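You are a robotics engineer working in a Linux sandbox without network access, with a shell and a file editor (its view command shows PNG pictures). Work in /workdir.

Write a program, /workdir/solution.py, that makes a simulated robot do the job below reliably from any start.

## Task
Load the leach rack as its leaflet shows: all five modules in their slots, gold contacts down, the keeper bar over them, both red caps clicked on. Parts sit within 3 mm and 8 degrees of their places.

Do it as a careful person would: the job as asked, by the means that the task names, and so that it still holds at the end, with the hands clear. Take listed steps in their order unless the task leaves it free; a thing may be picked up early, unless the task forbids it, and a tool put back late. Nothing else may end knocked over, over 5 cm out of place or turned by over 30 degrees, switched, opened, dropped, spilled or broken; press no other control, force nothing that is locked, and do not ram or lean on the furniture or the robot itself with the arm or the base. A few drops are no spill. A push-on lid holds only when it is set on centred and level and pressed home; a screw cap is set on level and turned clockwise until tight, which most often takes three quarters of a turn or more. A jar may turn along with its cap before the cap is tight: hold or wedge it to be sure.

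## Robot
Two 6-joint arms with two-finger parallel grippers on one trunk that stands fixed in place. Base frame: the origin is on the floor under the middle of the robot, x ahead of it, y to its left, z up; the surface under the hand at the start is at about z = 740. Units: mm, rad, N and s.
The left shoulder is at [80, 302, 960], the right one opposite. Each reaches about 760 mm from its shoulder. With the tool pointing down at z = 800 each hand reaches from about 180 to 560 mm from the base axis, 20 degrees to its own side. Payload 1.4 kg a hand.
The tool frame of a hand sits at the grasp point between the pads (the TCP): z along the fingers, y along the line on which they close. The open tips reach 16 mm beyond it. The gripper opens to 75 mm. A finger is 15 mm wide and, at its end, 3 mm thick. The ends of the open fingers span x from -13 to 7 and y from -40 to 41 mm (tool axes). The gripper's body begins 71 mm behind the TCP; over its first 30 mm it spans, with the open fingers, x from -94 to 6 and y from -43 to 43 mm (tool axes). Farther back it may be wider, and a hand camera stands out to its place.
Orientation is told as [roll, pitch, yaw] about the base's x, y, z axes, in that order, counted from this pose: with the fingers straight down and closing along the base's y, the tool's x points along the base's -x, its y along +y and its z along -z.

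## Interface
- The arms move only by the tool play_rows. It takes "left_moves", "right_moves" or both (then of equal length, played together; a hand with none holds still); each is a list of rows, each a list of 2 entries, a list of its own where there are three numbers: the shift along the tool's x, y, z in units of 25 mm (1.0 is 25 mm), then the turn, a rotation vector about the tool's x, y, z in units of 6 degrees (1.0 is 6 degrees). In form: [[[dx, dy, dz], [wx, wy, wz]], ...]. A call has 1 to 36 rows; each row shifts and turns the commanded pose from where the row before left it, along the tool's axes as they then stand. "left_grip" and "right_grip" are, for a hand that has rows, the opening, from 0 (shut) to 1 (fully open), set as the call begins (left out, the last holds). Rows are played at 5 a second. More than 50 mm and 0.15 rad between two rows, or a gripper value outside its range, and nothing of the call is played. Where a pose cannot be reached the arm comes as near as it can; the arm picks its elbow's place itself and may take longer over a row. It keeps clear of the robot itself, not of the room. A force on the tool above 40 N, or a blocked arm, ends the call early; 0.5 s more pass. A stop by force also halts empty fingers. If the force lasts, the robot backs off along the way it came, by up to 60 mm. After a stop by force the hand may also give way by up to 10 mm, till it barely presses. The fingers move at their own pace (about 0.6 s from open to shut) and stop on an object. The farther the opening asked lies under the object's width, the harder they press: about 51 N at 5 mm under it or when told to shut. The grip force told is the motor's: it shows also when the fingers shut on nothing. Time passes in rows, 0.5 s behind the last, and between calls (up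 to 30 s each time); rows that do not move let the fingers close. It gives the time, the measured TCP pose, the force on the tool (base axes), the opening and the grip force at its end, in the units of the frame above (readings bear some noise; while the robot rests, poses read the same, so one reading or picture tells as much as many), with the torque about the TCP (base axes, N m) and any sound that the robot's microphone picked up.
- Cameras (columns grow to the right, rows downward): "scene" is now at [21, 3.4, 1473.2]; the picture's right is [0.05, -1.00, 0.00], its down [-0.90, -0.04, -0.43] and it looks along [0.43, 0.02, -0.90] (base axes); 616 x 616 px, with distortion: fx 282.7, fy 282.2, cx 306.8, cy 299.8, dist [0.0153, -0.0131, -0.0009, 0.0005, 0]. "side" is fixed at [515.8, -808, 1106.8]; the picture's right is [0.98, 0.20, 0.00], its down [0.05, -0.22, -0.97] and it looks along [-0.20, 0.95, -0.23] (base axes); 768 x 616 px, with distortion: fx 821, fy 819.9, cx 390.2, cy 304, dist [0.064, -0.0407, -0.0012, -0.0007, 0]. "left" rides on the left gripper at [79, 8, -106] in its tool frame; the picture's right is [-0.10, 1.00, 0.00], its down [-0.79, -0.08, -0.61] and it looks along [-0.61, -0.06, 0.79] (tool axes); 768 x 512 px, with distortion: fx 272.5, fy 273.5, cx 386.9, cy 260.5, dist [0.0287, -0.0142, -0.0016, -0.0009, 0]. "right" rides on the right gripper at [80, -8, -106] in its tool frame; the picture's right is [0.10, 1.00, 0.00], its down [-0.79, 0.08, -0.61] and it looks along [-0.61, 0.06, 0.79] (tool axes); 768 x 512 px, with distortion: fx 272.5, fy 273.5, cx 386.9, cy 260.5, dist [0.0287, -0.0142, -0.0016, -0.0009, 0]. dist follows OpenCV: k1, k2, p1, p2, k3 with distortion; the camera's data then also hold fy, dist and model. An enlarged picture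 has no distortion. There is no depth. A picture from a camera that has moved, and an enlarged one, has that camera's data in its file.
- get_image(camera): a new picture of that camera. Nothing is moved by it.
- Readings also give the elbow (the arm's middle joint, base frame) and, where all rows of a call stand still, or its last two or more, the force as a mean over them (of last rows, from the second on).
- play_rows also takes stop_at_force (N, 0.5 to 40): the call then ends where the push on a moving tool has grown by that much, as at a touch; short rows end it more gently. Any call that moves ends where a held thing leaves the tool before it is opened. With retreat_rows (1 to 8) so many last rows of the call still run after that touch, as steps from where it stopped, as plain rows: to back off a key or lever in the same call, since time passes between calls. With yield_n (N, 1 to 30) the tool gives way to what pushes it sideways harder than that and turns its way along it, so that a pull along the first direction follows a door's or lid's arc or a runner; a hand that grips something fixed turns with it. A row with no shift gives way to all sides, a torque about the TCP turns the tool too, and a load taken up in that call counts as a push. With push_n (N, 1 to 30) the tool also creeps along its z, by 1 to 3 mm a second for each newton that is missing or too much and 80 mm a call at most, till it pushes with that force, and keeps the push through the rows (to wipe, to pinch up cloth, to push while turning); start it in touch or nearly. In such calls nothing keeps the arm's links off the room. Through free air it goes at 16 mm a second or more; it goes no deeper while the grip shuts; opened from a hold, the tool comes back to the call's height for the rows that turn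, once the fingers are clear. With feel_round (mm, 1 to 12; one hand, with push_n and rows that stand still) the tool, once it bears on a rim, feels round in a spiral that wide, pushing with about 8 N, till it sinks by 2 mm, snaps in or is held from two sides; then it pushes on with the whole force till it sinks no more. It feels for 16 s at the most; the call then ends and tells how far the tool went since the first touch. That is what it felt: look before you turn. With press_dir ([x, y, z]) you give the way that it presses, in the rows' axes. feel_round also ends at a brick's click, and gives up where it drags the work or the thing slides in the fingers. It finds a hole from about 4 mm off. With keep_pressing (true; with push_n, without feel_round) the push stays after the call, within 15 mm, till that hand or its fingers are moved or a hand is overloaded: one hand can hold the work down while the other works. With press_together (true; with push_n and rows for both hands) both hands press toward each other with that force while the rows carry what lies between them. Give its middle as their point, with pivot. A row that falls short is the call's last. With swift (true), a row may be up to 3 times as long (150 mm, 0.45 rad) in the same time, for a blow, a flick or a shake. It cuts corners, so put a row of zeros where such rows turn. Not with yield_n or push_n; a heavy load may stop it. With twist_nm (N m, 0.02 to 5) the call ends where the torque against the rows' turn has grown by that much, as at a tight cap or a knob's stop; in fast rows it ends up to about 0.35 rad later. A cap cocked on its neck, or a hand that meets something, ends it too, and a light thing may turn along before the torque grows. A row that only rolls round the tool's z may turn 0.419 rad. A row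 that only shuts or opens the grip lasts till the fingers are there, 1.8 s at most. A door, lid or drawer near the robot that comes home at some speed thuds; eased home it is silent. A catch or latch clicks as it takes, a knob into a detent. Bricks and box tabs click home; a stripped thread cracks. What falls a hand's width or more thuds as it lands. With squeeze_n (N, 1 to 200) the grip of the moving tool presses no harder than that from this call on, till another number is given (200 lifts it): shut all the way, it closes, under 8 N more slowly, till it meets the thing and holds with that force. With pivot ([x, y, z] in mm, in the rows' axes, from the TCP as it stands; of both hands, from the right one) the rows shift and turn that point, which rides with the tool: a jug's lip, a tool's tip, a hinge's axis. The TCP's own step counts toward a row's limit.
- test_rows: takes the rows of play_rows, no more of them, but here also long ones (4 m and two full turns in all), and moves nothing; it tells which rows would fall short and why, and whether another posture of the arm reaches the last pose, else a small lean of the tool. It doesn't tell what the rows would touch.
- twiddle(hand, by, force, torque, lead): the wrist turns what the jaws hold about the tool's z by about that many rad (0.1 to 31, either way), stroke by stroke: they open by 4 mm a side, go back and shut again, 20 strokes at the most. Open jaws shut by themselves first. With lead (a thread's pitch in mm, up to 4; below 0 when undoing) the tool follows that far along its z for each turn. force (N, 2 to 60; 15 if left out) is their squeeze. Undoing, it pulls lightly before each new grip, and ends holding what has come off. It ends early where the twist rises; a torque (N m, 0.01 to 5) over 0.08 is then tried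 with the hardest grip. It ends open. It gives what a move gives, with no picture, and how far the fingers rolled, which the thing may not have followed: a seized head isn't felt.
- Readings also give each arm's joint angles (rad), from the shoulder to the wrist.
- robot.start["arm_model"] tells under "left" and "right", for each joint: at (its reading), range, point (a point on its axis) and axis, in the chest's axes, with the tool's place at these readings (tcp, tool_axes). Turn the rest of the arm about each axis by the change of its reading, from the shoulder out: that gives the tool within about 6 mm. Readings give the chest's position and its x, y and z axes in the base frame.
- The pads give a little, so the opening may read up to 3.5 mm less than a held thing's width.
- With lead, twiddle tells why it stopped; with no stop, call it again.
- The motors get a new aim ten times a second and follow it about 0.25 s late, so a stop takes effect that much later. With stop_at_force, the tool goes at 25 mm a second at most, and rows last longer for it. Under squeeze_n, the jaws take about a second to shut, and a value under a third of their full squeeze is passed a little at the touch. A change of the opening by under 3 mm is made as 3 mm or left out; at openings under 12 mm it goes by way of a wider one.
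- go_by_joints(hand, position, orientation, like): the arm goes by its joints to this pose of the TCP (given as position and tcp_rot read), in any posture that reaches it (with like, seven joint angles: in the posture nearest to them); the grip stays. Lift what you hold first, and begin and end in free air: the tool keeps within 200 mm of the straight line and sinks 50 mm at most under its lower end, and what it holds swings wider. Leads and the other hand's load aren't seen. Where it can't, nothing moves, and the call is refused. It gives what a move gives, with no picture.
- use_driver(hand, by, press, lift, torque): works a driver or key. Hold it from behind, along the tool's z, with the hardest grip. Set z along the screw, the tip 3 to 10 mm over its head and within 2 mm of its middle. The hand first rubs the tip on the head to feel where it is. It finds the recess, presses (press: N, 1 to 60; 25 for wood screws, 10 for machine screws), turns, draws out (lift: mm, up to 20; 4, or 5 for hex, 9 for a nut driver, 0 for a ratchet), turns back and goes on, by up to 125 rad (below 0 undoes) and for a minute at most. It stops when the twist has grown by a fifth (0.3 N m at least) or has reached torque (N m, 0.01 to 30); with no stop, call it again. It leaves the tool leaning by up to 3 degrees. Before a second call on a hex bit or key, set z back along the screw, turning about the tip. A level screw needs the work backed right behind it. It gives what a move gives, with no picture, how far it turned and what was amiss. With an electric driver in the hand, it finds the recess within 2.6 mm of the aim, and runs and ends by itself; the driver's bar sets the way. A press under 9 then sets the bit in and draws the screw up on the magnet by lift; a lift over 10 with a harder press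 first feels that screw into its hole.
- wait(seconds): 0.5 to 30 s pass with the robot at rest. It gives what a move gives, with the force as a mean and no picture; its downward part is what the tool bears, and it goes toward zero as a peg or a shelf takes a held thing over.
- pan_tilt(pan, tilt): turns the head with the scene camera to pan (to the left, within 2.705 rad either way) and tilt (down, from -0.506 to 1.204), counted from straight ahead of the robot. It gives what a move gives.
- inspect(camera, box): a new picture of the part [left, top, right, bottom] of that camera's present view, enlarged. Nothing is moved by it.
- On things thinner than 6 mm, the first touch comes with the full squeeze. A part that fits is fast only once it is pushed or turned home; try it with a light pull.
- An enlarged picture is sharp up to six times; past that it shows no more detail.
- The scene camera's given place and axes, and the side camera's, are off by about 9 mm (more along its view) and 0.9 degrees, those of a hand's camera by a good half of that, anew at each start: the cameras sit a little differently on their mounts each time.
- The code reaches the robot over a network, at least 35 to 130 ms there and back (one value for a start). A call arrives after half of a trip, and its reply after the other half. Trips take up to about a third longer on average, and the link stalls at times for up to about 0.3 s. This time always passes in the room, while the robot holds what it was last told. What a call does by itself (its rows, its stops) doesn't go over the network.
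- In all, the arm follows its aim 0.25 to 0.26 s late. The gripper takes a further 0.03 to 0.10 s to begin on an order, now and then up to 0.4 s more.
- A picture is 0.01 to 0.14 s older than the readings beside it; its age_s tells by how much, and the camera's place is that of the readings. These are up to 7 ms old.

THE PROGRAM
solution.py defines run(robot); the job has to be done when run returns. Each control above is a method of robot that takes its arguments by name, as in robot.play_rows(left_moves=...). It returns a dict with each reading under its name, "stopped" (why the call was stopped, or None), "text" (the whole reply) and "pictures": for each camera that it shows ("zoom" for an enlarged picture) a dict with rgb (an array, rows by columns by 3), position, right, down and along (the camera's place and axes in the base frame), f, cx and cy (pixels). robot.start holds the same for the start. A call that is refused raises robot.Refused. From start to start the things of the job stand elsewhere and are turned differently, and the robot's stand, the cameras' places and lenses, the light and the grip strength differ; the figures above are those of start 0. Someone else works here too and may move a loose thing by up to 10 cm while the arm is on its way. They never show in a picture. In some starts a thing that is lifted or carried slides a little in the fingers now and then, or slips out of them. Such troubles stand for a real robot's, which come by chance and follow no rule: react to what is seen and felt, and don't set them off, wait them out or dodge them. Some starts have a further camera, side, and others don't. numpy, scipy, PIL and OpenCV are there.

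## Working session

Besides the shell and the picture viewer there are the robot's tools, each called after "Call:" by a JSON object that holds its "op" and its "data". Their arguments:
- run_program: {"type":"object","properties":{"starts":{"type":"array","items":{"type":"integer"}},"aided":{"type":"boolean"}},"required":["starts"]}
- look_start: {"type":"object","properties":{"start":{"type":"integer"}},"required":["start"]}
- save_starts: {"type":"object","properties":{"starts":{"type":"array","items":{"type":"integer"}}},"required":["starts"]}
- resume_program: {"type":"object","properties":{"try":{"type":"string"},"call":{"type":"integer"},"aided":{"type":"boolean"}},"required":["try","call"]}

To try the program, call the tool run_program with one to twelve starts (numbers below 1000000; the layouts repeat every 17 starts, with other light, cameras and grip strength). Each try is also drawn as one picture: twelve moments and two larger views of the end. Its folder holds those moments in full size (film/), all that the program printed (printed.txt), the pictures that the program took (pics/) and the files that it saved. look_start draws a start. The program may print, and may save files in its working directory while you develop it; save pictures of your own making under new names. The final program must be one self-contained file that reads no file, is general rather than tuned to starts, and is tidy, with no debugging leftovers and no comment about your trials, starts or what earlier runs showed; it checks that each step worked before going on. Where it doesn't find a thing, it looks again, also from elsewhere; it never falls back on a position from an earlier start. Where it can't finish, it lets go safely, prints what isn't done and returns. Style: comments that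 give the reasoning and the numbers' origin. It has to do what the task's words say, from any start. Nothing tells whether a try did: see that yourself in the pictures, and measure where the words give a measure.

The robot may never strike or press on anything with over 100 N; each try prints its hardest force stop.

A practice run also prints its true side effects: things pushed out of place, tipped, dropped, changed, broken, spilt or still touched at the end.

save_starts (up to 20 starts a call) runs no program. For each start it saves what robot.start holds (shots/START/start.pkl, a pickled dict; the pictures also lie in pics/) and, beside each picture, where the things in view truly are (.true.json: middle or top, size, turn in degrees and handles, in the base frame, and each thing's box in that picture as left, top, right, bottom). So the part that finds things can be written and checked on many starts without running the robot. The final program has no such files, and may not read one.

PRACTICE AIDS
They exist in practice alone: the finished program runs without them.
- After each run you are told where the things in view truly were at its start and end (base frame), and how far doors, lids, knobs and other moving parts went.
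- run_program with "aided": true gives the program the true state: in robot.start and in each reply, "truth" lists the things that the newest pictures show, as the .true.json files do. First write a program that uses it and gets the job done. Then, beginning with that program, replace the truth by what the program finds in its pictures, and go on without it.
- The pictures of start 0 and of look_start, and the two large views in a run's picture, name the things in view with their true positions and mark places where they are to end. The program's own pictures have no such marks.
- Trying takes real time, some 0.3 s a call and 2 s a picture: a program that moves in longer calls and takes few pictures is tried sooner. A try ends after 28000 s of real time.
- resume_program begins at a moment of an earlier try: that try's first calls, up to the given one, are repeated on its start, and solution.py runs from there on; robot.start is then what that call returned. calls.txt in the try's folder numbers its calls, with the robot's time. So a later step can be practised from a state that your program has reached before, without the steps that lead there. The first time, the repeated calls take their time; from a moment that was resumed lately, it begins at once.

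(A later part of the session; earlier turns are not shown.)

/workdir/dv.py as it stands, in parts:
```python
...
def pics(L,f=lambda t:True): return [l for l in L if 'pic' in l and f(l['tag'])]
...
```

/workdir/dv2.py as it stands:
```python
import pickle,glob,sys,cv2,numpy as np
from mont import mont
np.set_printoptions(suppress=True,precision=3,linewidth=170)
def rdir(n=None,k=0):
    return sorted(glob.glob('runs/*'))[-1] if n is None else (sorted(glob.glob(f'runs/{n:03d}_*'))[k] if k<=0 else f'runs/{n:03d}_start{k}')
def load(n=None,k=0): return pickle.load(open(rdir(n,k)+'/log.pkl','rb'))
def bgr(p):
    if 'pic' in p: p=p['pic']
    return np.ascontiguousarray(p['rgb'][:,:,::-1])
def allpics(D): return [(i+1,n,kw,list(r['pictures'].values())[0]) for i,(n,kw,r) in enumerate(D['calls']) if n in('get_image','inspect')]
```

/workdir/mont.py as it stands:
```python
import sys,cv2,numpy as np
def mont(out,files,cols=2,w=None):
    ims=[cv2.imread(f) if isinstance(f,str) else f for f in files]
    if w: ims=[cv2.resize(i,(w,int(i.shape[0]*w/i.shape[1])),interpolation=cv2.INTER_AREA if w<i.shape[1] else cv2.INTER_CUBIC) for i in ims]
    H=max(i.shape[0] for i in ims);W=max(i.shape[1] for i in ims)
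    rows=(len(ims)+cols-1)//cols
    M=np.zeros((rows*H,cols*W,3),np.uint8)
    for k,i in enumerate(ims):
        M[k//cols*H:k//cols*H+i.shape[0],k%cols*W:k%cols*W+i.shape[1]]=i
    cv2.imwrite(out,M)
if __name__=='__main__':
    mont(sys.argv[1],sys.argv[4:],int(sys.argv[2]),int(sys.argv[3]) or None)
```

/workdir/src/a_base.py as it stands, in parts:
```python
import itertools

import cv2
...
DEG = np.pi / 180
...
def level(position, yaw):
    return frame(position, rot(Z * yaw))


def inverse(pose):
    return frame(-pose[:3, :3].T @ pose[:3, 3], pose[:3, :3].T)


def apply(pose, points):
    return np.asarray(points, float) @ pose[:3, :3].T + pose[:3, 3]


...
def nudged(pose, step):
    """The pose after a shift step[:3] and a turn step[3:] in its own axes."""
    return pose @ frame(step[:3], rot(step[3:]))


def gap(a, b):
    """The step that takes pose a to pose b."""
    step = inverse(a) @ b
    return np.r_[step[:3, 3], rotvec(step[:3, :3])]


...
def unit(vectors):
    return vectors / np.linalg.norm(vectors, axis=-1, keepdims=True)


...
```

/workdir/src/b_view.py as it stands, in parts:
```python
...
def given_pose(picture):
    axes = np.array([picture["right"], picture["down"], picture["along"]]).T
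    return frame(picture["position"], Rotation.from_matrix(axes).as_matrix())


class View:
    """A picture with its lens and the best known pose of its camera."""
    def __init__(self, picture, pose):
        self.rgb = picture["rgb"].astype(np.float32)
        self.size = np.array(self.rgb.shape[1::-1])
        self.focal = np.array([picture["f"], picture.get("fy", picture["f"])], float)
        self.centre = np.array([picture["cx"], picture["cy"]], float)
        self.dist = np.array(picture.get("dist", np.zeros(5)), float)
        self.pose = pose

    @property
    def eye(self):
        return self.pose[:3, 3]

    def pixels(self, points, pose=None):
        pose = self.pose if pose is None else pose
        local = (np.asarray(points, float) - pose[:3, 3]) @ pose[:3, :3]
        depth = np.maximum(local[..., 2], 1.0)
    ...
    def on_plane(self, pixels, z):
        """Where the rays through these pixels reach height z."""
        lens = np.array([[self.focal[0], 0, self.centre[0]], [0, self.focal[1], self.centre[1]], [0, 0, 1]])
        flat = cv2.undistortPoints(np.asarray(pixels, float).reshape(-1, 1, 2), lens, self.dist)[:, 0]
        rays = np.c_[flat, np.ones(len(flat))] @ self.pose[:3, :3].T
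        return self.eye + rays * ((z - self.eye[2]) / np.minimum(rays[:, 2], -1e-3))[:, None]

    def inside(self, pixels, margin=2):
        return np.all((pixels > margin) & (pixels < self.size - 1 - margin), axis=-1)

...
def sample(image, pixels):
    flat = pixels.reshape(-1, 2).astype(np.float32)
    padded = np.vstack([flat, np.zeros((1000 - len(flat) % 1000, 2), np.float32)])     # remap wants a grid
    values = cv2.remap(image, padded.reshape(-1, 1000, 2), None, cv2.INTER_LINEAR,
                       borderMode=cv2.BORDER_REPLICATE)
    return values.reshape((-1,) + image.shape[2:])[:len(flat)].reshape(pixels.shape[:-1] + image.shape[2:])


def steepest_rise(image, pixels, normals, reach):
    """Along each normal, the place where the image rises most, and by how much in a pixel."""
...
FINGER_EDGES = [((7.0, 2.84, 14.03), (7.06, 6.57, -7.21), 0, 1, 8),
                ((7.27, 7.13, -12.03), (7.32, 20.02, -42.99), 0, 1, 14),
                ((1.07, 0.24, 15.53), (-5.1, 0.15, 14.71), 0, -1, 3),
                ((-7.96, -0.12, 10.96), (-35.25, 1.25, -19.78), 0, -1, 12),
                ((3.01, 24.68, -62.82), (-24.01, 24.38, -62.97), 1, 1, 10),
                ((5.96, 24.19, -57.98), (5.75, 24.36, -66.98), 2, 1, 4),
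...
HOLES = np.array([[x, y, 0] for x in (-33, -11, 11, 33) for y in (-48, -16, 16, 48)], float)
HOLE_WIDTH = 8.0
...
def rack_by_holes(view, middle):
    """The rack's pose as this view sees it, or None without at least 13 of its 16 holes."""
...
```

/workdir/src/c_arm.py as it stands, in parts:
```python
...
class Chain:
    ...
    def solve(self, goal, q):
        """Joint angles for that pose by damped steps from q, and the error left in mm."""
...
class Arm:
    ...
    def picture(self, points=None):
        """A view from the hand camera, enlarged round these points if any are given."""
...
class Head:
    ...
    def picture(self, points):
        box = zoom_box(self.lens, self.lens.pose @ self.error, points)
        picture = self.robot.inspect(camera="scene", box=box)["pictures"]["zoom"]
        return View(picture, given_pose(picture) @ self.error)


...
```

View /workdir/v/a.png

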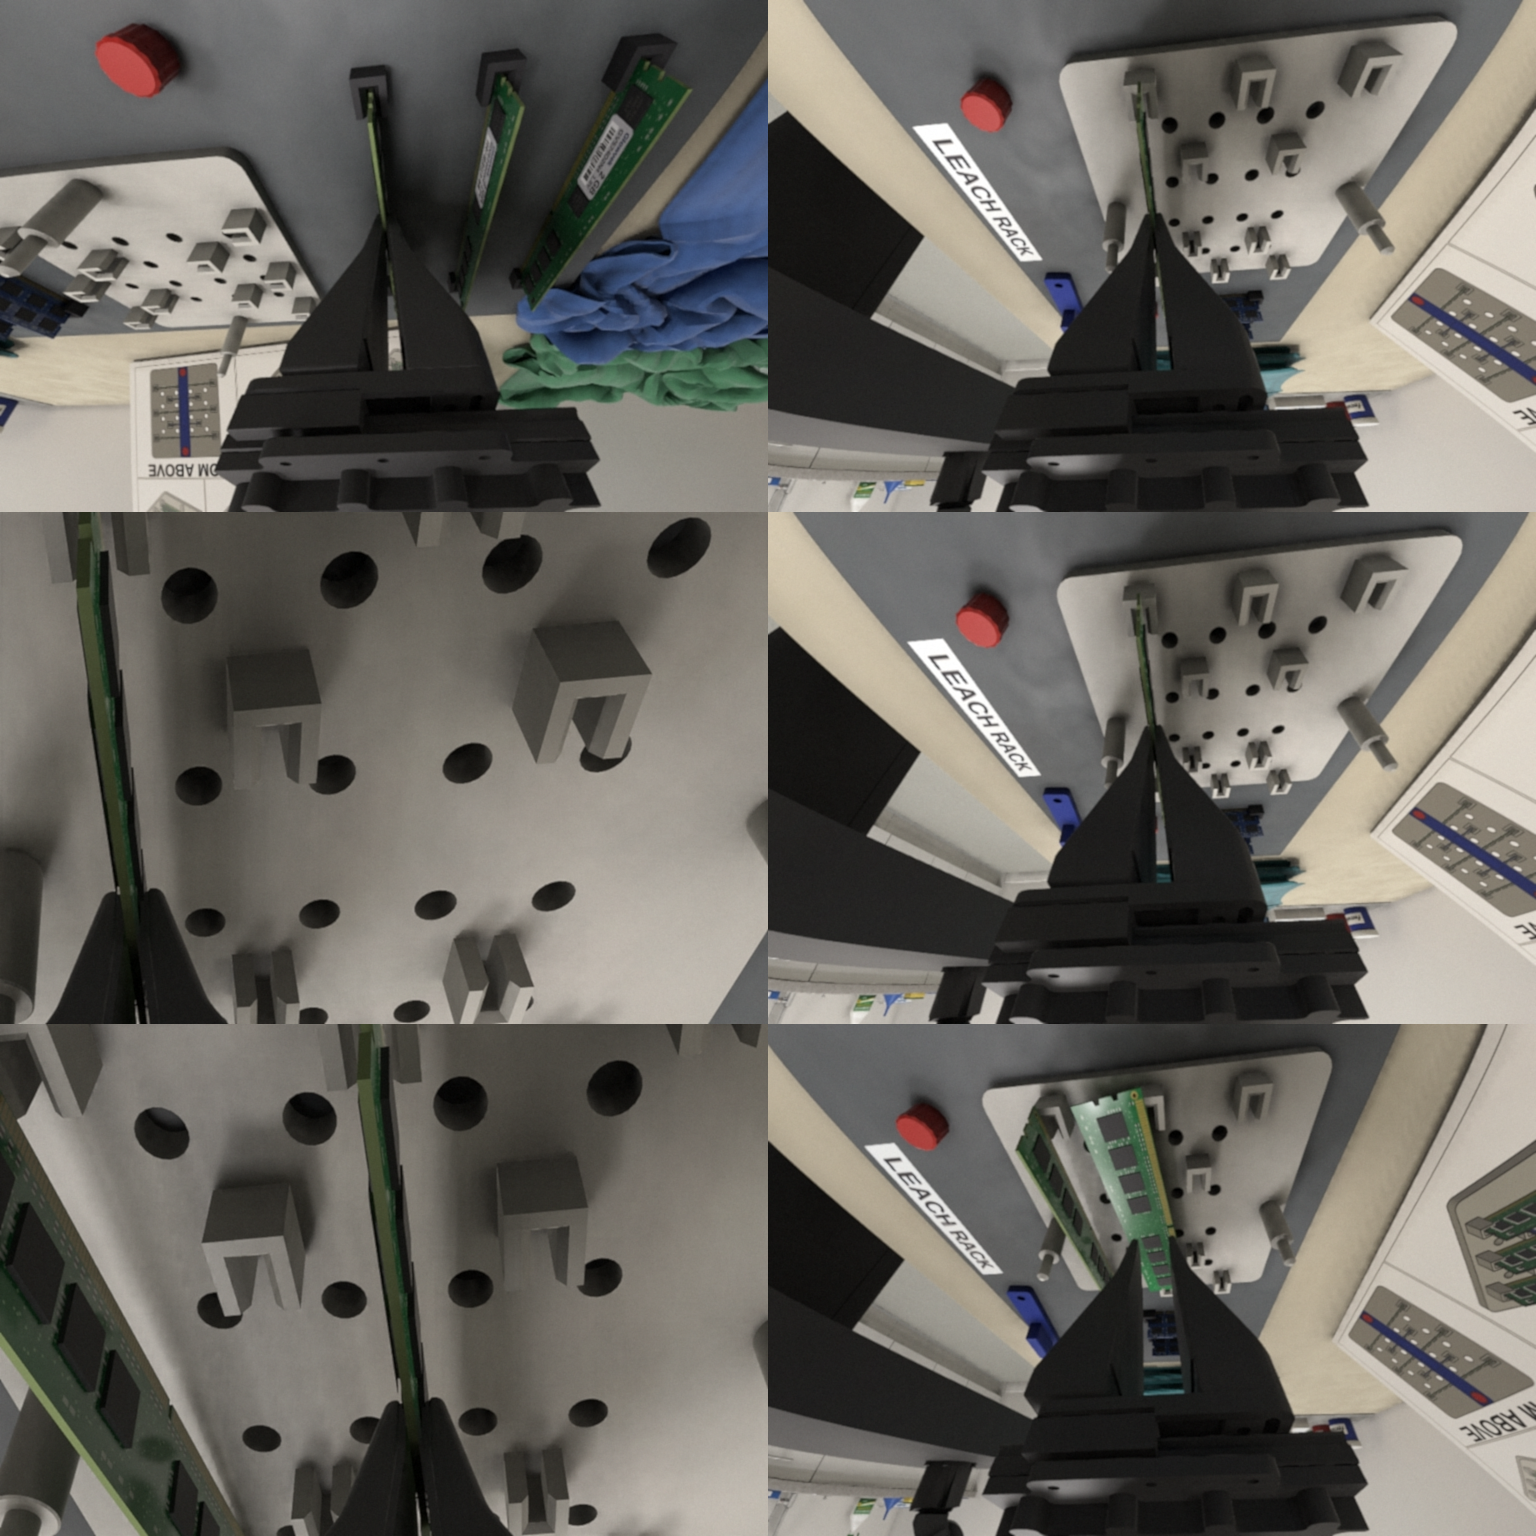

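View /workdir/v/b.png

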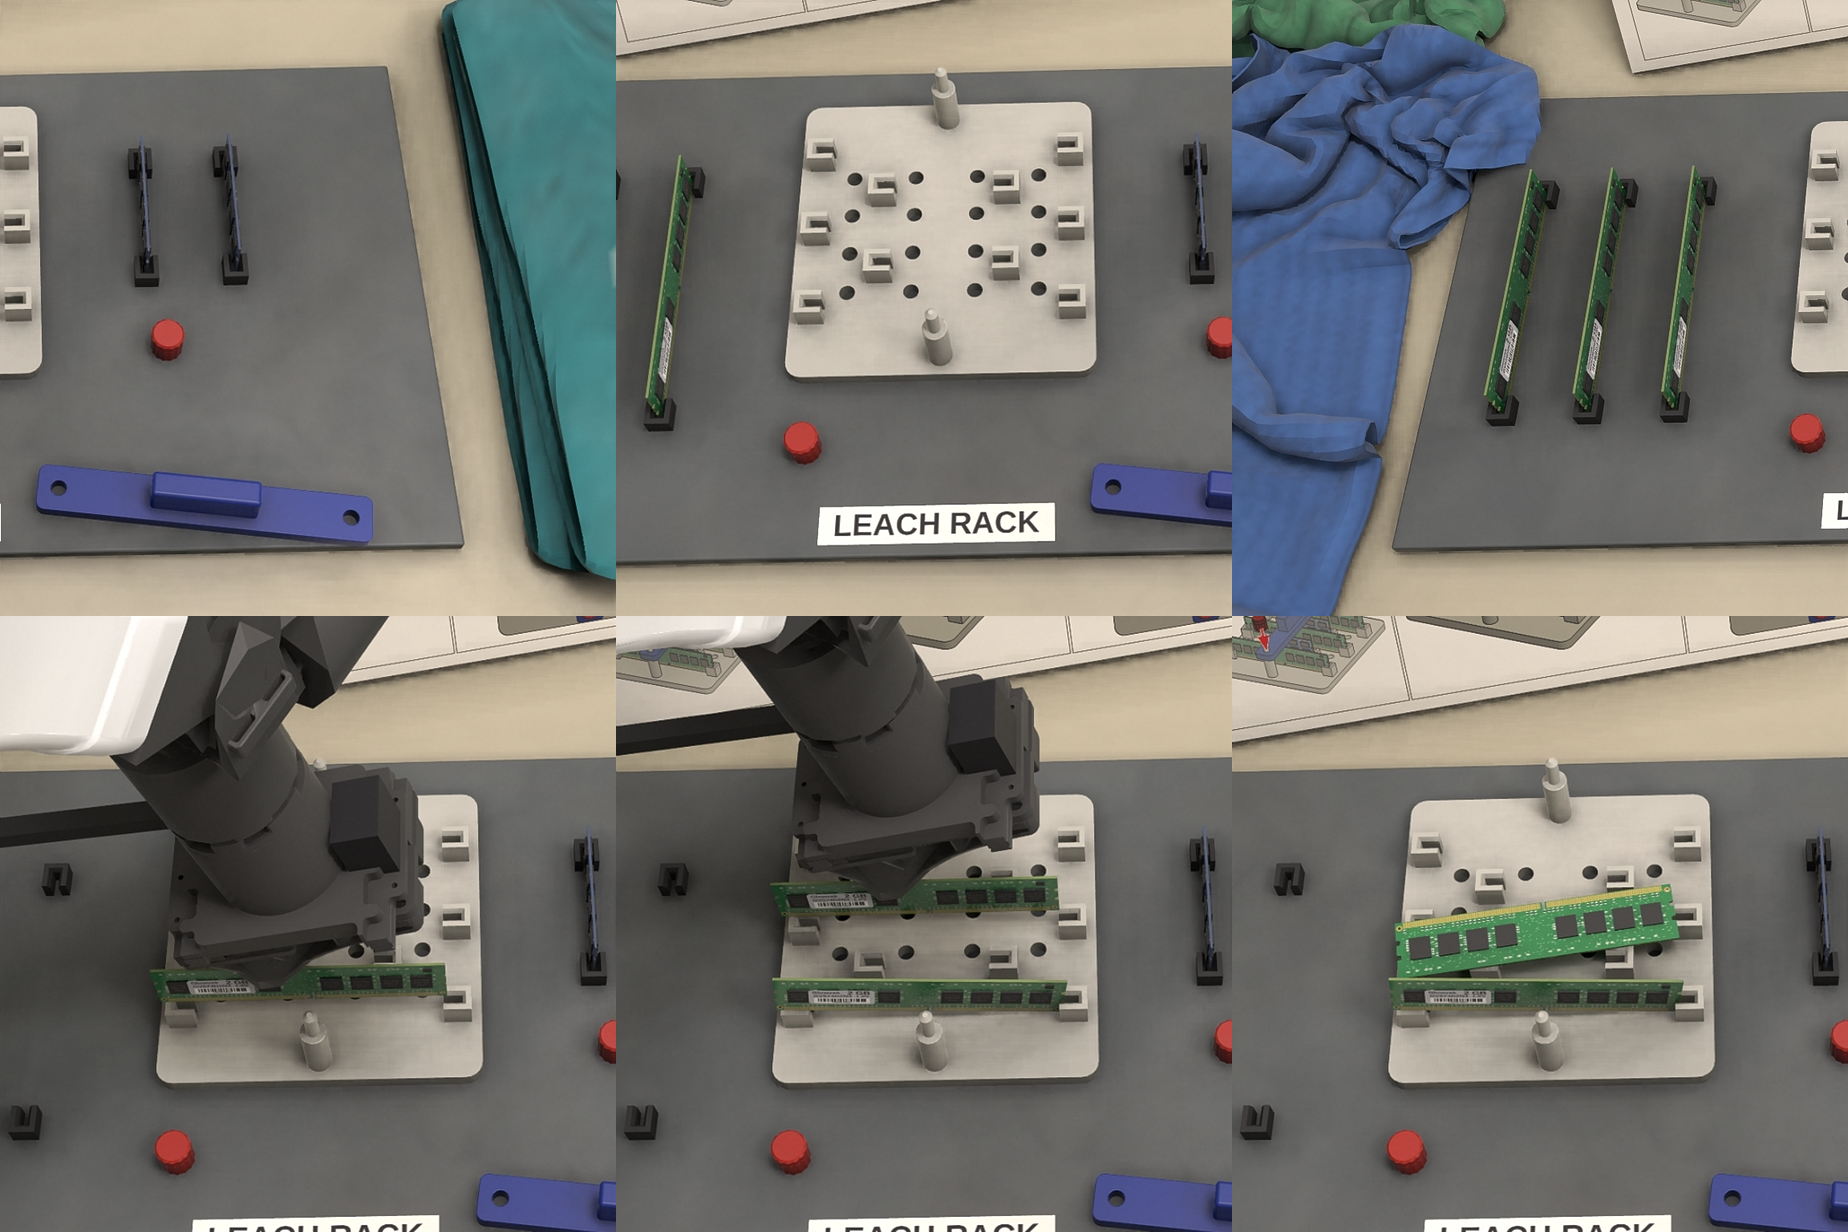

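```bash
cd /workdir && cat > src/b2_shape.py <<'EOF'

# ---------------------------------------------------------------- shapes, and fitting them to pictures

class Solid:
    """A convex body, given by its corners."""

    def __init__(self, corners):
        self.corners = np.asarray(corners, float)
        hull = ConvexHull(self.corners)
        self.planes = np.unique(hull.equations.round(6), axis=0)
        self.edges = []
        for face, (simplex, neighbours) in enumerate(zip(hull.simplices, hull.neighbors)):
            for k, other in enumerate(neighbours):
                normals = hull.equations[[face, other], :3]
                if other > face and normals[0] @ normals[1] < 0.9999:
                    self.edges.append((*self.corners[np.delete(simplex, k)], normals))
        self.wire = np.vstack([self.corners] + [spaced(a, b, 5) for a, b, _ in self.edges])

    def outline(self, eye, spacing):
        """Points of the silhouette and its directions, such that View.normals point outward."""
        points, directions = [], []
        for a, b, normals in self.edges:
            facing = normals @ (eye - a)
            if facing[0] * facing[1] < 0:
                line = spaced(a, b, spacing)
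                points.append(line)
                directions += [unit(b - a) * np.sign(np.cross(b - a, a - eye) @ normals.sum(0))] * len(line)
        return np.vstack(points), np.array(directions)

    def blocks(self, eye, points, margin, depth=1.0):
        """Whether the body, grown by margin, lies on the rays from the eye to depth times as far as the points."""
        room = margin - self.planes[:, :3] @ eye - self.planes[:, 3]
        rate = (points - eye) @ self.planes[:, :3].T + 1e-9
        enters = np.where(rate < 0, room / rate, 0).max(1)
        leaves = np.where(rate > 0, room / rate, depth).min(1)
        return enters < np.minimum(leaves, depth)

    def distance(self, points):
        """A lower bound of the points' least distance from the body; below zero inside."""
        return (points @ self.planes[:, :3].T + self.planes[:, 3]).max(1).min()


def spaced(a, b, spacing):
    count = int(np.linalg.norm(b - a) / spacing) + 1
    return np.linspace(a, b, 2 * count + 1)[1::2]


def rim(length, width, radius, z=0.0, at=(0, 0)):
    """Corners of a rounded rectangle, counterclockwise."""
    corners = []
    for k, (sx, sy) in enumerate([(1, 1), (-1, 1), (-1, -1), (1, -1)]):
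        for angle in (k + np.linspace(0, 1, 6 if radius else 1)) * np.pi / 2:
            corners.append([at[0] + sx * (length / 2 - radius) + radius * np.cos(angle),
                            at[1] + sy * (width / 2 - radius) + radius * np.sin(angle), z])
    corners = np.array(corners)
    return corners[np.linalg.norm(corners - np.roll(corners, 1, 0), axis=1) > 1e-6]


def block(length, width, low, high, radius=0.0, at=(0, 0)):
    return Solid(np.vstack([rim(length, width, radius, z, at) for z in (low, high)]))


def rod(width, low, high, at=(0, 0)):
    return block(width, width, low, high, width / 2, at)


def curve(corners, spacing):
    """Points and directions along a closed line on a face that looks up; outward if counterclockwise."""
    legs = [(spaced(a, b, spacing), unit(a - b)) for a, b in zip(corners, np.roll(corners, -1, 0))]
    return np.vstack([line for line, _ in legs]), np.vstack([[way] * len(line) for line, way in legs])


class Shape:
    """A thing's bodies, and what tells it from its surroundings in a picture.

    tint makes an image that is higher on the thing than beside it. The thing is fitted by the
    silhouette of its faces (if any) and by the closed curves on its top.
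    """

    def __init__(self, name, solids, tint=None, faces=None, curves=(), spacing=2.5):
        self.name, self.solids, self.tint, self.curves, self.spacing = name, solids, tint, curves, spacing
        self.faces = solids if faces is None else faces
        self.corners = np.vstack([solid.corners for solid in solids])
        self.wire = np.vstack([solid.wire for solid in solids])
        self.size = np.ptp(self.corners, axis=0)

    def outline(self, view, pose, others):
        """Points of the outline that this view should show, and their directions (the thing's axes)."""
        eye = apply(inverse(pose), view.eye)
        pieces = []
        for face in self.faces:
            points, directions = face.outline(eye, self.spacing)
            free = np.ones(len(points), bool)
            for other in self.faces:
                if other is not face:
                    free &= ~other.blocks(eye, points, 0.5, depth=3)
            pieces.append((points[free], directions[free]))
        for points, directions in self.curves:
            free = np.ones(len(points), bool)
            for solid in self.solids:
                free &= ~solid.blocks(eye, points + Z * 0.7, 0.5)
            pieces.append((points[free], directions[free]))
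        points, directions = (np.vstack(part) for part in zip(*pieces))
        world = apply(pose, points)
        free = view.inside(view.pixels(world), 4)
        for shape, place in others:
            back = inverse(place)
            for solid in shape.solids:
                free &= ~solid.blocks(apply(back, view.eye), apply(back, world), 0.6)
        return points[free], directions[free]


def clearance(a, pose_a, b, pose_b):
    """About the least distance between two shapes."""
    a_in_b = inverse(pose_b) @ pose_a
    wire_a, wire_b = apply(a_in_b, a.wire), apply(inverse(a_in_b), b.wire)
    return min([solid.distance(wire_a) for solid in b.solids] + [solid.distance(wire_b) for solid in a.solids])


def search(shape, pose, view, others, steps, blur):
    """Of the poses these steps away, the one whose outline lies best on edges in the view."""
    points, directions = shape.outline(view, pose, others)
    if len(points) < 8:
        return pose
    points, directions = points[::len(points) // 120 + 1], directions[::len(points) // 120 + 1]
    blur = max(blur * view.scale(pose[:3, 3]), 1.0)
    soft = cv2.GaussianBlur(view.tinted(shape.tint), (0, 0), blur)
    normals = view.normals(apply(pose, points), directions @ pose[:3, :3].T)[1]
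    moved = Rotation.from_rotvec(steps[:, 3:]).as_matrix() @ points.T + steps[:, :3, None]
    pixels = view.pixels(apply(pose, moved.transpose(0, 2, 1)))
    drop = sample(soft, pixels - normals * blur) - sample(soft, pixels + normals * blur)
    # The root counts many faint edges for more than a few strong ones.
    return nudged(pose, steps[(np.sign(drop) * np.sqrt(np.abs(drop))).mean(1).argmax()])


def grid(**spans):
    """All steps with x, y, z, roll, pitch or yaw = (limit, pitch of the grid)."""
    axes = [np.arange(-round(spans[name][0] / spans[name][1]), round(spans[name][0] / spans[name][1]) + 1)
            * spans[name][1] if name in spans else [0.0] for name in ("x", "y", "z", "roll", "pitch", "yaw")]
    return np.stack(np.meshgrid(*axes, indexing="ij"), -1).reshape(-1, 6)


def spread(shift, turn):
    """Standard deviations of a pose along (mm) and about (degrees) its own axes."""
    return np.r_[np.broadcast_to(shift, 3), np.broadcast_to(turn, 3) * DEG]


class Fit:
    """A shape's pose from its edges in some views, held to the prior where they tell nothing.

    share is the part of the expected outline that was found in each view, and doubt the standard
    deviations left.
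    """

    def __init__(self, shape, prior, prior_doubt, views, others=(), start=None, reaches=(3.0, 1.5, 0.8)):
        self.pose = prior if start is None else start
        for reach in reaches:
            edges = [self.edges(shape, view, others, reach) for view in views]
            for _ in range(4):
                information = np.diag(prior_doubt ** -2.0)
                pull = information @ gap(self.pose, prior)
                self.share = []
                for view, (points, found, normals, strong) in zip(views, edges):
                    world = apply(self.pose, points)
                    pixels, scale = view.pixels(world), view.scale(world)
                    off = ((found - pixels) * normals).sum(1) / scale
                    rates = np.stack([((view.pixels(world + 0.01 * axis) - pixels) * normals).sum(1)
                                      for axis in self.pose[:3, :3].T], 1) / (0.01 * scale[:, None])
                    rows = np.c_[rates, np.cross(points, rates)]
                    noise = np.hypot(0.15, 0.4 / scale)
                    # Neighbouring points err alike, so a view counts as a dozen readings at most.
                    weight = strong / (1 + (off / np.maximum(noise, reach / 3)) ** 2) ** 2
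                    weight *= min(1, 12 / max(len(points), 1)) / noise ** 2
                    information += rows.T @ (rows * weight[:, None])
                    pull += rows.T @ (weight * off)
                    self.share.append(np.sum(strong & (np.abs(off) < 2.5 * noise)) / max(len(points), 12))
                self.pose = nudged(self.pose, np.linalg.solve(information, pull))
        self.doubt = np.sqrt(np.diag(np.linalg.inv(information)))

    def edges(self, shape, view, others, reach):
        points, directions = shape.outline(view, self.pose, others)
        pixels, normals = view.normals(apply(self.pose, points), directions @ self.pose[:3, :3].T)
        if not len(points):
            return points, pixels, normals, np.zeros(0, bool)
        image = view.tinted(shape.tint)
        found, _ = steepest_rise(-image, pixels, normals, max(reach * view.scale(self.pose[:3, 3]), 2.0))
        drop = sample(image, found - 1.5 * normals) - sample(image, found + 1.5 * normals)
        return points, found, normals, drop > 1


# Tints are scaled so that a drop of 1 across an edge is well above the grain.
def brightness(rgb):
    return np.log(rgb.mean(-1) + 15) / 0.12


def greenness(rgb):
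    return (rgb[..., 1] - rgb[..., 2]) / (rgb.mean(-1) + 25) / 0.07


def blueness(rgb):
    return (rgb[..., 2] - rgb[..., 1]) / (rgb.mean(-1) + 25) / 0.06


def redness(rgb):
    return (rgb[..., 0] - rgb[..., 1]) / (rgb.mean(-1) + 25) / 0.2


# The kit's sizes in mm, measured in the cameras' pictures. Each part's frame has its origin in
# the middle of its underside and x along its length.
POST_X, SHOULDER_Z, PIN_TIP_Z, SOCKET_Z = 68.0, 31.0, 48.5, 14.0
LONG_SLOTS, SHORT_SLOTS = (-44, 0, 44), (-22, 22)

RACK = Shape("rack",
             [block(156, 152, -8, 0, 8)]
             + [block(12, 13, 0, SOCKET_Z, at=(x, side * y))
                for slots, y in ((LONG_SLOTS, 65), (SHORT_SLOTS, 32)) for x in slots for side in (-1, 1)]
             + [rod(width, 0, top, (side * POST_X, 0))
                for width, top in ((11, SHOULDER_Z), (6, PIN_TIP_Z)) for side in (-1, 1)],
             brightness, faces=[],
             curves=[curve(rim(156, 152, 8), 4)]
             + [curve(rim(HOLE_WIDTH, HOLE_WIDTH, HOLE_WIDTH / 2, at=hole)[::-2], 4) for hole in HOLES])
LONG = Shape("long module", [block(133.3, 3, 0, 30)], greenness, faces=[block(133.3, 1.3, 0, 30)])
SHORT = Shape("short module", [block(67.6, 3, 0, 30)], blueness, faces=[block(67.6, 1.2, 0, 30)], spacing=1.5)
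BAR = Shape("keeper bar", [block(156, 22, 0, 8, 4), block(50, 12, 8, 28, 2)], blueness,
            curves=[curve(rim(7.5, 7.5, 3.75, 8, (side * POST_X, 0))[::-1], 2) for side in (-1, 1)])
CAP = Shape("cap", [rod(16, 0, 16)], redness, spacing=1.5)


def holders(module):
    return Shape("holders", [block(13, 12, 0, 14, at=(side * (module.size[0] / 2 - 1.7), 0)) for side in (-1, 1)])


@functools.lru_cache(None)
def gripper(opening):
    """Fingers, body, wrist and camera in the tool frame (see FINGER_EDGES and the robot's data)."""
    solids = [block(100, 86, -110, -71, at=(-44, 0)), rod(70, -200, -110, (-44, 0)),
              block(44, 56, -126, -96, at=(84, 0))]
    # A finger's sections from its end up: z, x of its back, thickness.
    sections = [(15.5, -6, 2.8), (-9, -26, 6.8), (-43, -58, 20), (-71, -84, 25)]
    for finger, piece in itertools.product((-1, 1), (sections[:2], sections[1:])):
        solids.append(Solid([[x, finger * (opening / 2 + y), z] for z, back, thick in piece
                             for x, y in ((7, 0), (7, thick), (back, 0), (back, thick / 2))]))
    return Shape("gripper", solids)

EOF
python - <<'EOF'
import re
s=open('src/a_base.py').read().replace("import itertools\n","import functools\nimport itertools\n");open('src/a_base.py','w').write(s)
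s=open('src/b_view.py').read()
s=s.replace("""        self.pose = pose

    @property""","""        self.pose = pose
        self.tints = {}

    def tinted(self, tint):
        if tint not in self.tints:
            self.tints[tint] = tint(cv2.GaussianBlur(self.rgb, (0, 0), 0.8)).astype(np.float32)
        return self.tints[tint]

    @property""");open('src/b_view.py','w').write(s)
EOF
cat src/a_base.py src/b_view.py src/b2_shape.py src/c_arm.py > core.py
cat >> dv2.py <<'EOF'
from core import *
def draw(view,items,k=1,crop=None):
    im=cv2.resize(np.ascontiguousarray(view.rgb[:,:,::-1]).astype(np.uint8),None,fx=k,fy=k,interpolation=cv2.INTER_CUBIC);U=[]
    for shape,pose,others,col in items:
        P=shape.outline(view,pose,others)[0] if others is not None else shape.wire
        for u in view.pixels(apply(pose,P)):
            if np.abs(u).max()<5000: cv2.circle(im,tuple((((u+.5)*k-.5)*16).astype(int)),14,col,-1,cv2.LINE_AA,4)
    if crop is not None: im=im[int(crop[1]*k):int(crop[3]*k),int(crop[0]*k):int(crop[2]*k)]
    return im
def dg(v): return np.r_[v[:3],v[3:]/DEG].round(2)
EOF
cat > t1.py <<'EOF'
from dv2 import *
import time
D=load(10);N=D['notes'];ims=[]
for k in (0,1):
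    h=[n for n in N if n['tag']=='hover'][3*k+2];s=[n for n in N if n['tag']=='hovers'][k]
    vh=View(h['pic'],h['pose']);vs=View(s['pic'],s['pose']);t=time.time()
    G=(gripper(3),h['tool']);oth=[G,(LONG,h['M'])]
    fr=Fit(RACK,h['R'],spread([3,3,2],[.7,.7,1.5]),[vh],oth);print('rack hand',dg(gap(h['R'],fr.pose)),fr.share,dg(fr.doubt))
    fs=Fit(RACK,h['R'],spread([3,3,.01],[.01,.01,1.5]),[vs],oth);print('rack scene',dg(gap(h['R'],fs.pose)),fs.share,dg(fs.doubt))
    vs.pose=fr.pose@inverse(fs.pose)@vs.pose
    st=search(LONG,h['M'],vs,[G],grid(x=(12,1),z=(6,1),pitch=(6*DEG,1.5*DEG)),1.)
    fm=Fit(LONG,h['M'],spread([4,.25,3],[.3,3,.3]),[vh,vs],[G,(RACK,fr.pose)],start=st);print('mod',dg(gap(h['M'],st)),dg(gap(h['M'],fm.pose)),fm.share,dg(fm.doubt),time.time()-t)
    print('in rack',dg(gap(fr.pose@level([(-44,0)[k],0,0],-90*DEG),fm.pose)))
    ims+=[draw(vh,[(RACK,fr.pose,oth,(0,0,255)),(LONG,fm.pose,[G],(255,0,255))],2,(270,0,720,330)),draw(vs,[(RACK,fr.pose,oth,(0,0,255)),(LONG,fm.pose,[G],(255,0,255)),(*G,None,(0,255,255))],2,(100,150,550,480))]
mont('v/a.png',ims,2)
EOF
python t1.py
```

```text
rack hand [0. 0. 0. 0. 0. 0.] [np.float64(0.0)] [3.  3.  2.  0.7 0.7 1.5]
rack scene [-0.3  -0.14  0.   -0.   -0.    0.04] [np.float64(0.9603174603174603)] [0.14 0.12 0.01 0.01 0.01 0.13]
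mod [-7. -0. -2.  0.  0.  0.] [-6.9   0.02 -1.39  0.06 -0.43 -0.05] [np.float64(0.0), np.float64(0.981651376146789)] [0.24 0.24 0.52 0.26 0.54 0.24] 0.39454126358032227
in rack [-6.75 -0.04 17.52 -0.12 -0.69 -0.07]
rack hand [0. 0. 0. 0. 0. 0.] [np.float64(0.0)] [3.  3.  2.  0.7 0.7 1.5]
rack scene [-0.19 -0.07  0.   -0.   -0.    0.04] [np.float64(0.8127853881278538)] [0.16 0.14 0.01 0.01 0.01 0.17]
mod [-7.   0.  -3.   0.  -1.5 -0. ] [-7.3   0.01 -2.18  0.03 -0.49 -0.06] [np.float64(0.0), np.float64(0.9298245614035088)] [0.25 0.24 0.48 0.27 0.52 0.26] 0.23465871810913086
in rack [-8.03  1.13 17.79  0.08 -0.51 -0.  ]
```

View /workdir/v/a.png

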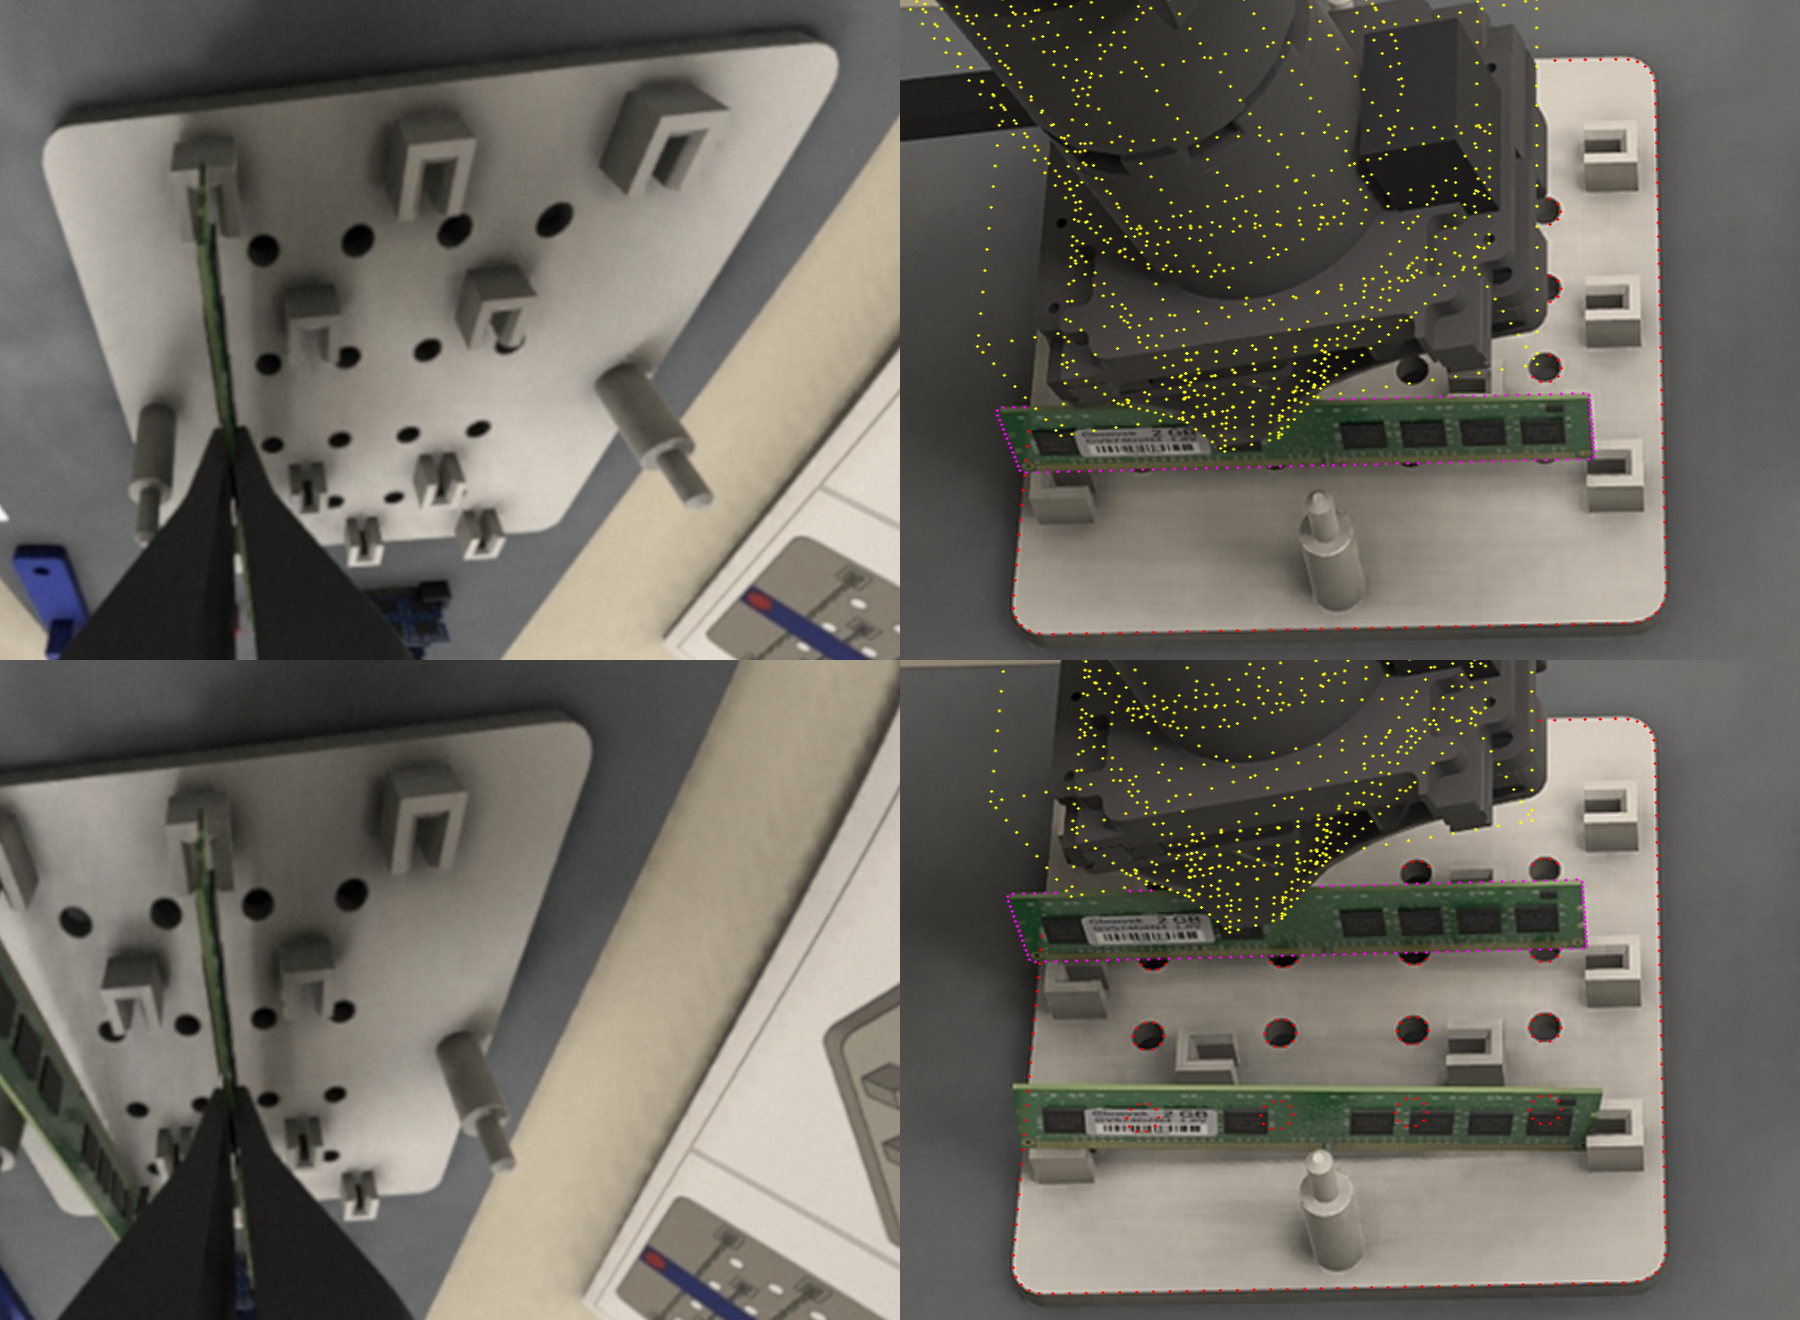

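```bash
cd /workdir && sed -i 's/        return enters < np.minimum(leaves, depth)/        return (enters > 0) \& (enters < np.minimum(leaves, depth))/' src/b2_shape.py && cat src/a_base.py src/b_view.py src/b2_shape.py src/c_arm.py > core.py && python t1.py; cat > t2.py <<'EOF'
from dv2 import *
import dv
from scipy.optimize import least_squares
# plate dims, post position from hole-calibrated views
L=dv.pics(dv.load(4),lambda t:t[0] in 'vz' or t=='full');V=[]
for l in L:
    v=View(l['pic'],given_pose(l['pic']));r=rack_by_holes(v,np.array([420,70,756.]))
    if r is None: continue
    v.pose=inverse(r)@v.pose;V.append(v)
D=load(10);s=[n for n in D['notes'] if n['tag']=='survey'][1];v=View(s['pic'],s['pose']);r=rack_by_holes(v,np.array([430,85,759.]));v.pose=inverse(r)@v.pose;V.append(v)
print(len(V))
for v in V:
    P,Dd=curve(rim(156,152,8),4);u,n=v.normals(P,Dd);ok=v.inside(u,5)
    f,st=steepest_rise(-v.tinted(brightness),u,n,2*v.scale([0,0,0]));W=v.on_plane(f,0);ok&=st>.7
    o=[np.median(W[ok&(s*P[:,a]>lim-.01),a]) if (ok&(s*P[:,a]>lim-.01)).sum()>4 else np.nan for a,lim in((0,78),(1,76)) for s in(1,-1)]
    print(np.round(o,2))
ims=[]
for v in V[:-1]:
  if v.focal[0]>400:
    for s in(1,-1):
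        c=v.pixels(np.array([s*68,0,30.]))
        if v.inside(c,70):
            it=[(Shape('p',[RACK.solids[i]]),np.eye(4),[],(0,0,255)) for i in(-1,-2,-3,-4)]
            for i in it:i[0].spacing=1
            ims.append(cv2.resize(draw(v,it,3,(c[0]-70,c[1]-70,c[0]+70,c[1]+70)),(420,420)))
mont('v/b.png',ims[:8],4)
EOF
python t2.py
```

```text
rack hand [-0.18 -0.54  0.47 -0.13  0.15 -0.08] [np.float64(0.7666666666666667)] [0.24 0.17 0.38 0.23 0.39 0.18]
rack scene [-0.3  -0.14  0.   -0.   -0.    0.04] [np.float64(0.9603174603174603)] [0.14 0.12 0.01 0.01 0.01 0.13]
mod [-7.  0. -1.  0.  0.  0.] [-6.33  0.08 -1.14 -0.02 -0.72 -0.21] [np.float64(0.5625), np.float64(0.9719626168224299)] [0.24 0.17 0.37 0.23 0.45 0.18] 0.3147103786468506
in rack [-6.63  0.15 17.2  -0.05 -0.84 -0.15]
rack hand [ 0.47  0.6   0.5  -0.06  0.01 -0.13] [np.float64(0.8109243697478992)] [0.27 0.17 0.27 0.24 0.33 0.16]
rack scene [-0.19 -0.07  0.   -0.   -0.    0.04] [np.float64(0.8127853881278538)] [0.16 0.14 0.01 0.01 0.01 0.17]
mod [-8.  0. -1.  0.  0.  0.] [-7.67  0.24 -1.22 -0.18 -0.8  -0.38] [np.float64(0.7384615384615385), np.float64(0.9553571428571429)] [0.23 0.16 0.34 0.23 0.43 0.18] 0.24040913581848145
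in rack [-7.78  0.87 18.25 -0.13 -0.76 -0.2 ]
21
[ 78.64 -78.13  76.58 -76.42]
[ 78.32    nan  76.25 -76.19]
[ 78.66 -78.07  76.67 -76.25]
[ 78.35    nan  76.26 -76.1 ]
[ 78.5     nan  76.48 -76.31]
[ 78.39 -78.15  76.28 -76.42]
[ 78.22 -78.04  76.1  -76.13]
[ 78.41 -78.23  76.16 -76.43]
[ 78.12 -78.14    nan    nan]
[ 78.54 -78.24  76.55 -76.1 ]
[ 78.21 -78.07  76.27 -76.03]
[ 78.15 -78.34  76.83 -75.97]
[ 78.15 -78.11  76.3     nan]
[ 78.52 -78.23  76.63 -76.16]
[ 78.15 -78.15  76.26    nan]
[ 78.58    nan  76.46 -76.31]
[ 78.29    nan  76.24 -76.12]
[ 78.61 -78.22  76.49 -76.31]
[   nan -78.06  76.21 -76.12]
[ 78.64 -77.99  76.53 -76.21]
[ 78.23 -78.22  76.21 -76.17]
```

View /workdir/v/b.png

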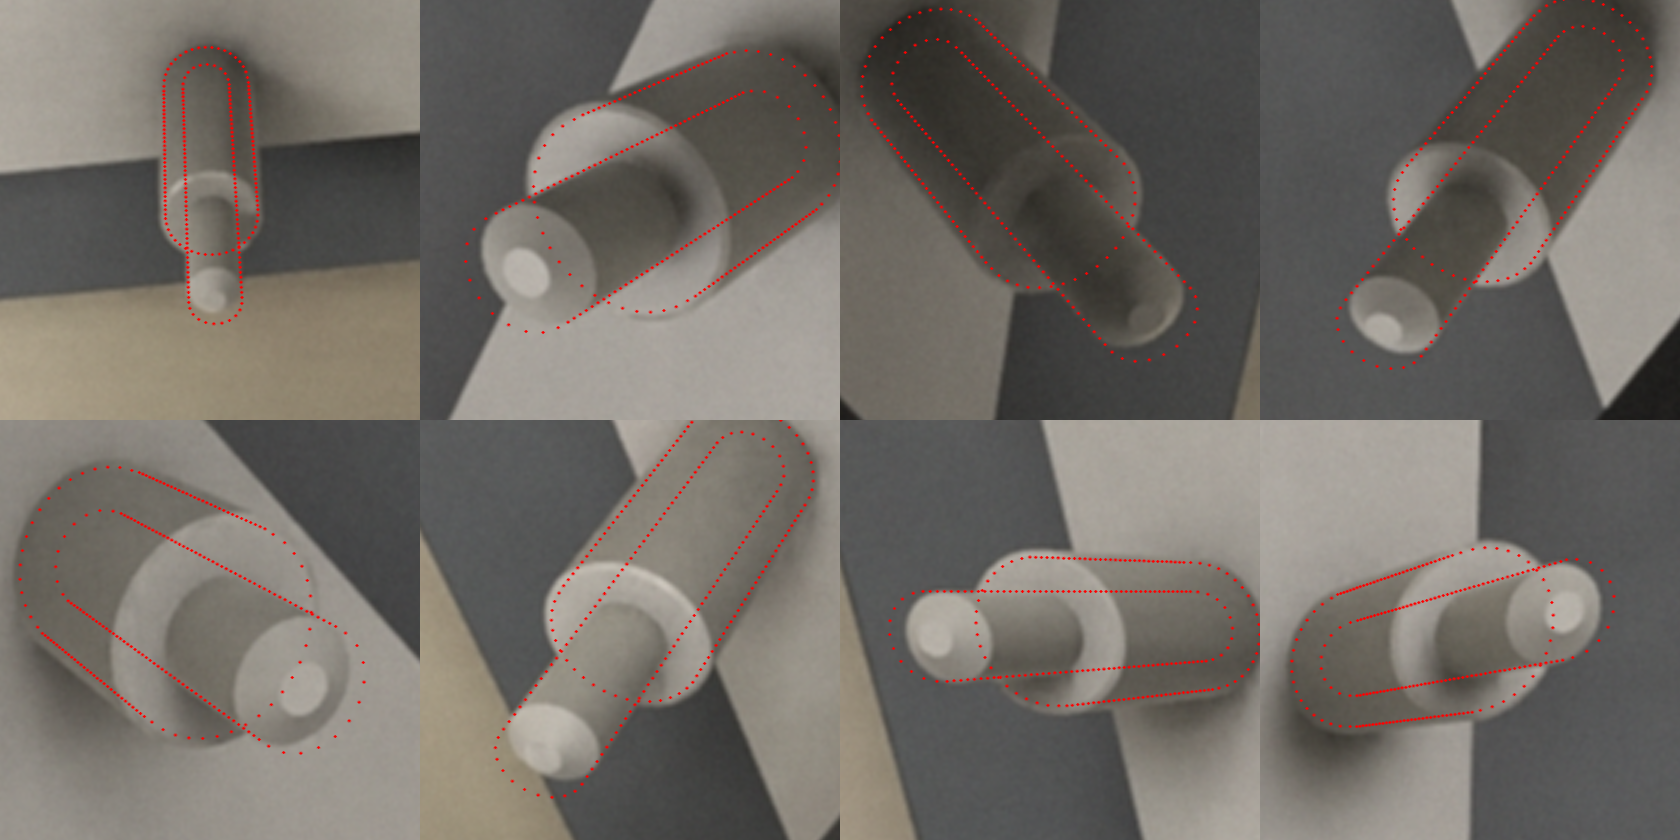

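```bash
cd /workdir && cat > t3.py <<'EOF'
from dv2 import *
s=pickle.load(open('shots/0/start.pkl','rb'));v=View(s['pictures']['scene'],given_pose(s['pictures']['scene']))
for z in (850,870,893): print(z,v.on_plane([[150,355],[490,366],[80,482],[556,508]],z).round())
ims=[]
for i in (0,13,3,105):
    s=pickle.load(open(f'shots/{i}/start.pkl','rb'));w=View(s['pictures']['side'],given_pose(s['pictures']['side']));v=View(s['pictures']['scene'],given_pose(s['pictures']['scene']))
    B=Shape('s',[block(300,1000,813,893,at=(0,0))])
    ims+=[draw(w,[(B,np.eye(4),None,(0,0,255))]),draw(v,[(B,np.eye(4),None,(0,0,255))])]
mont('v/a.png',ims,4,480)
EOF
python t3.py
```

```text
850 [[ 166.  361.  850.]
 [ 179. -390.  850.]
 [ -79.  423.  850.]
 [ -76. -452.  850.]]
870 [[ 161.  349.  870.]
 [ 174. -377.  870.]
 [ -76.  409.  870.]
 [ -73. -438.  870.]]
893 [[ 156.  336.  893.]
 [ 168. -363.  893.]
 [ -72.  394.  893.]
 [ -69. -421.  893.]]
```

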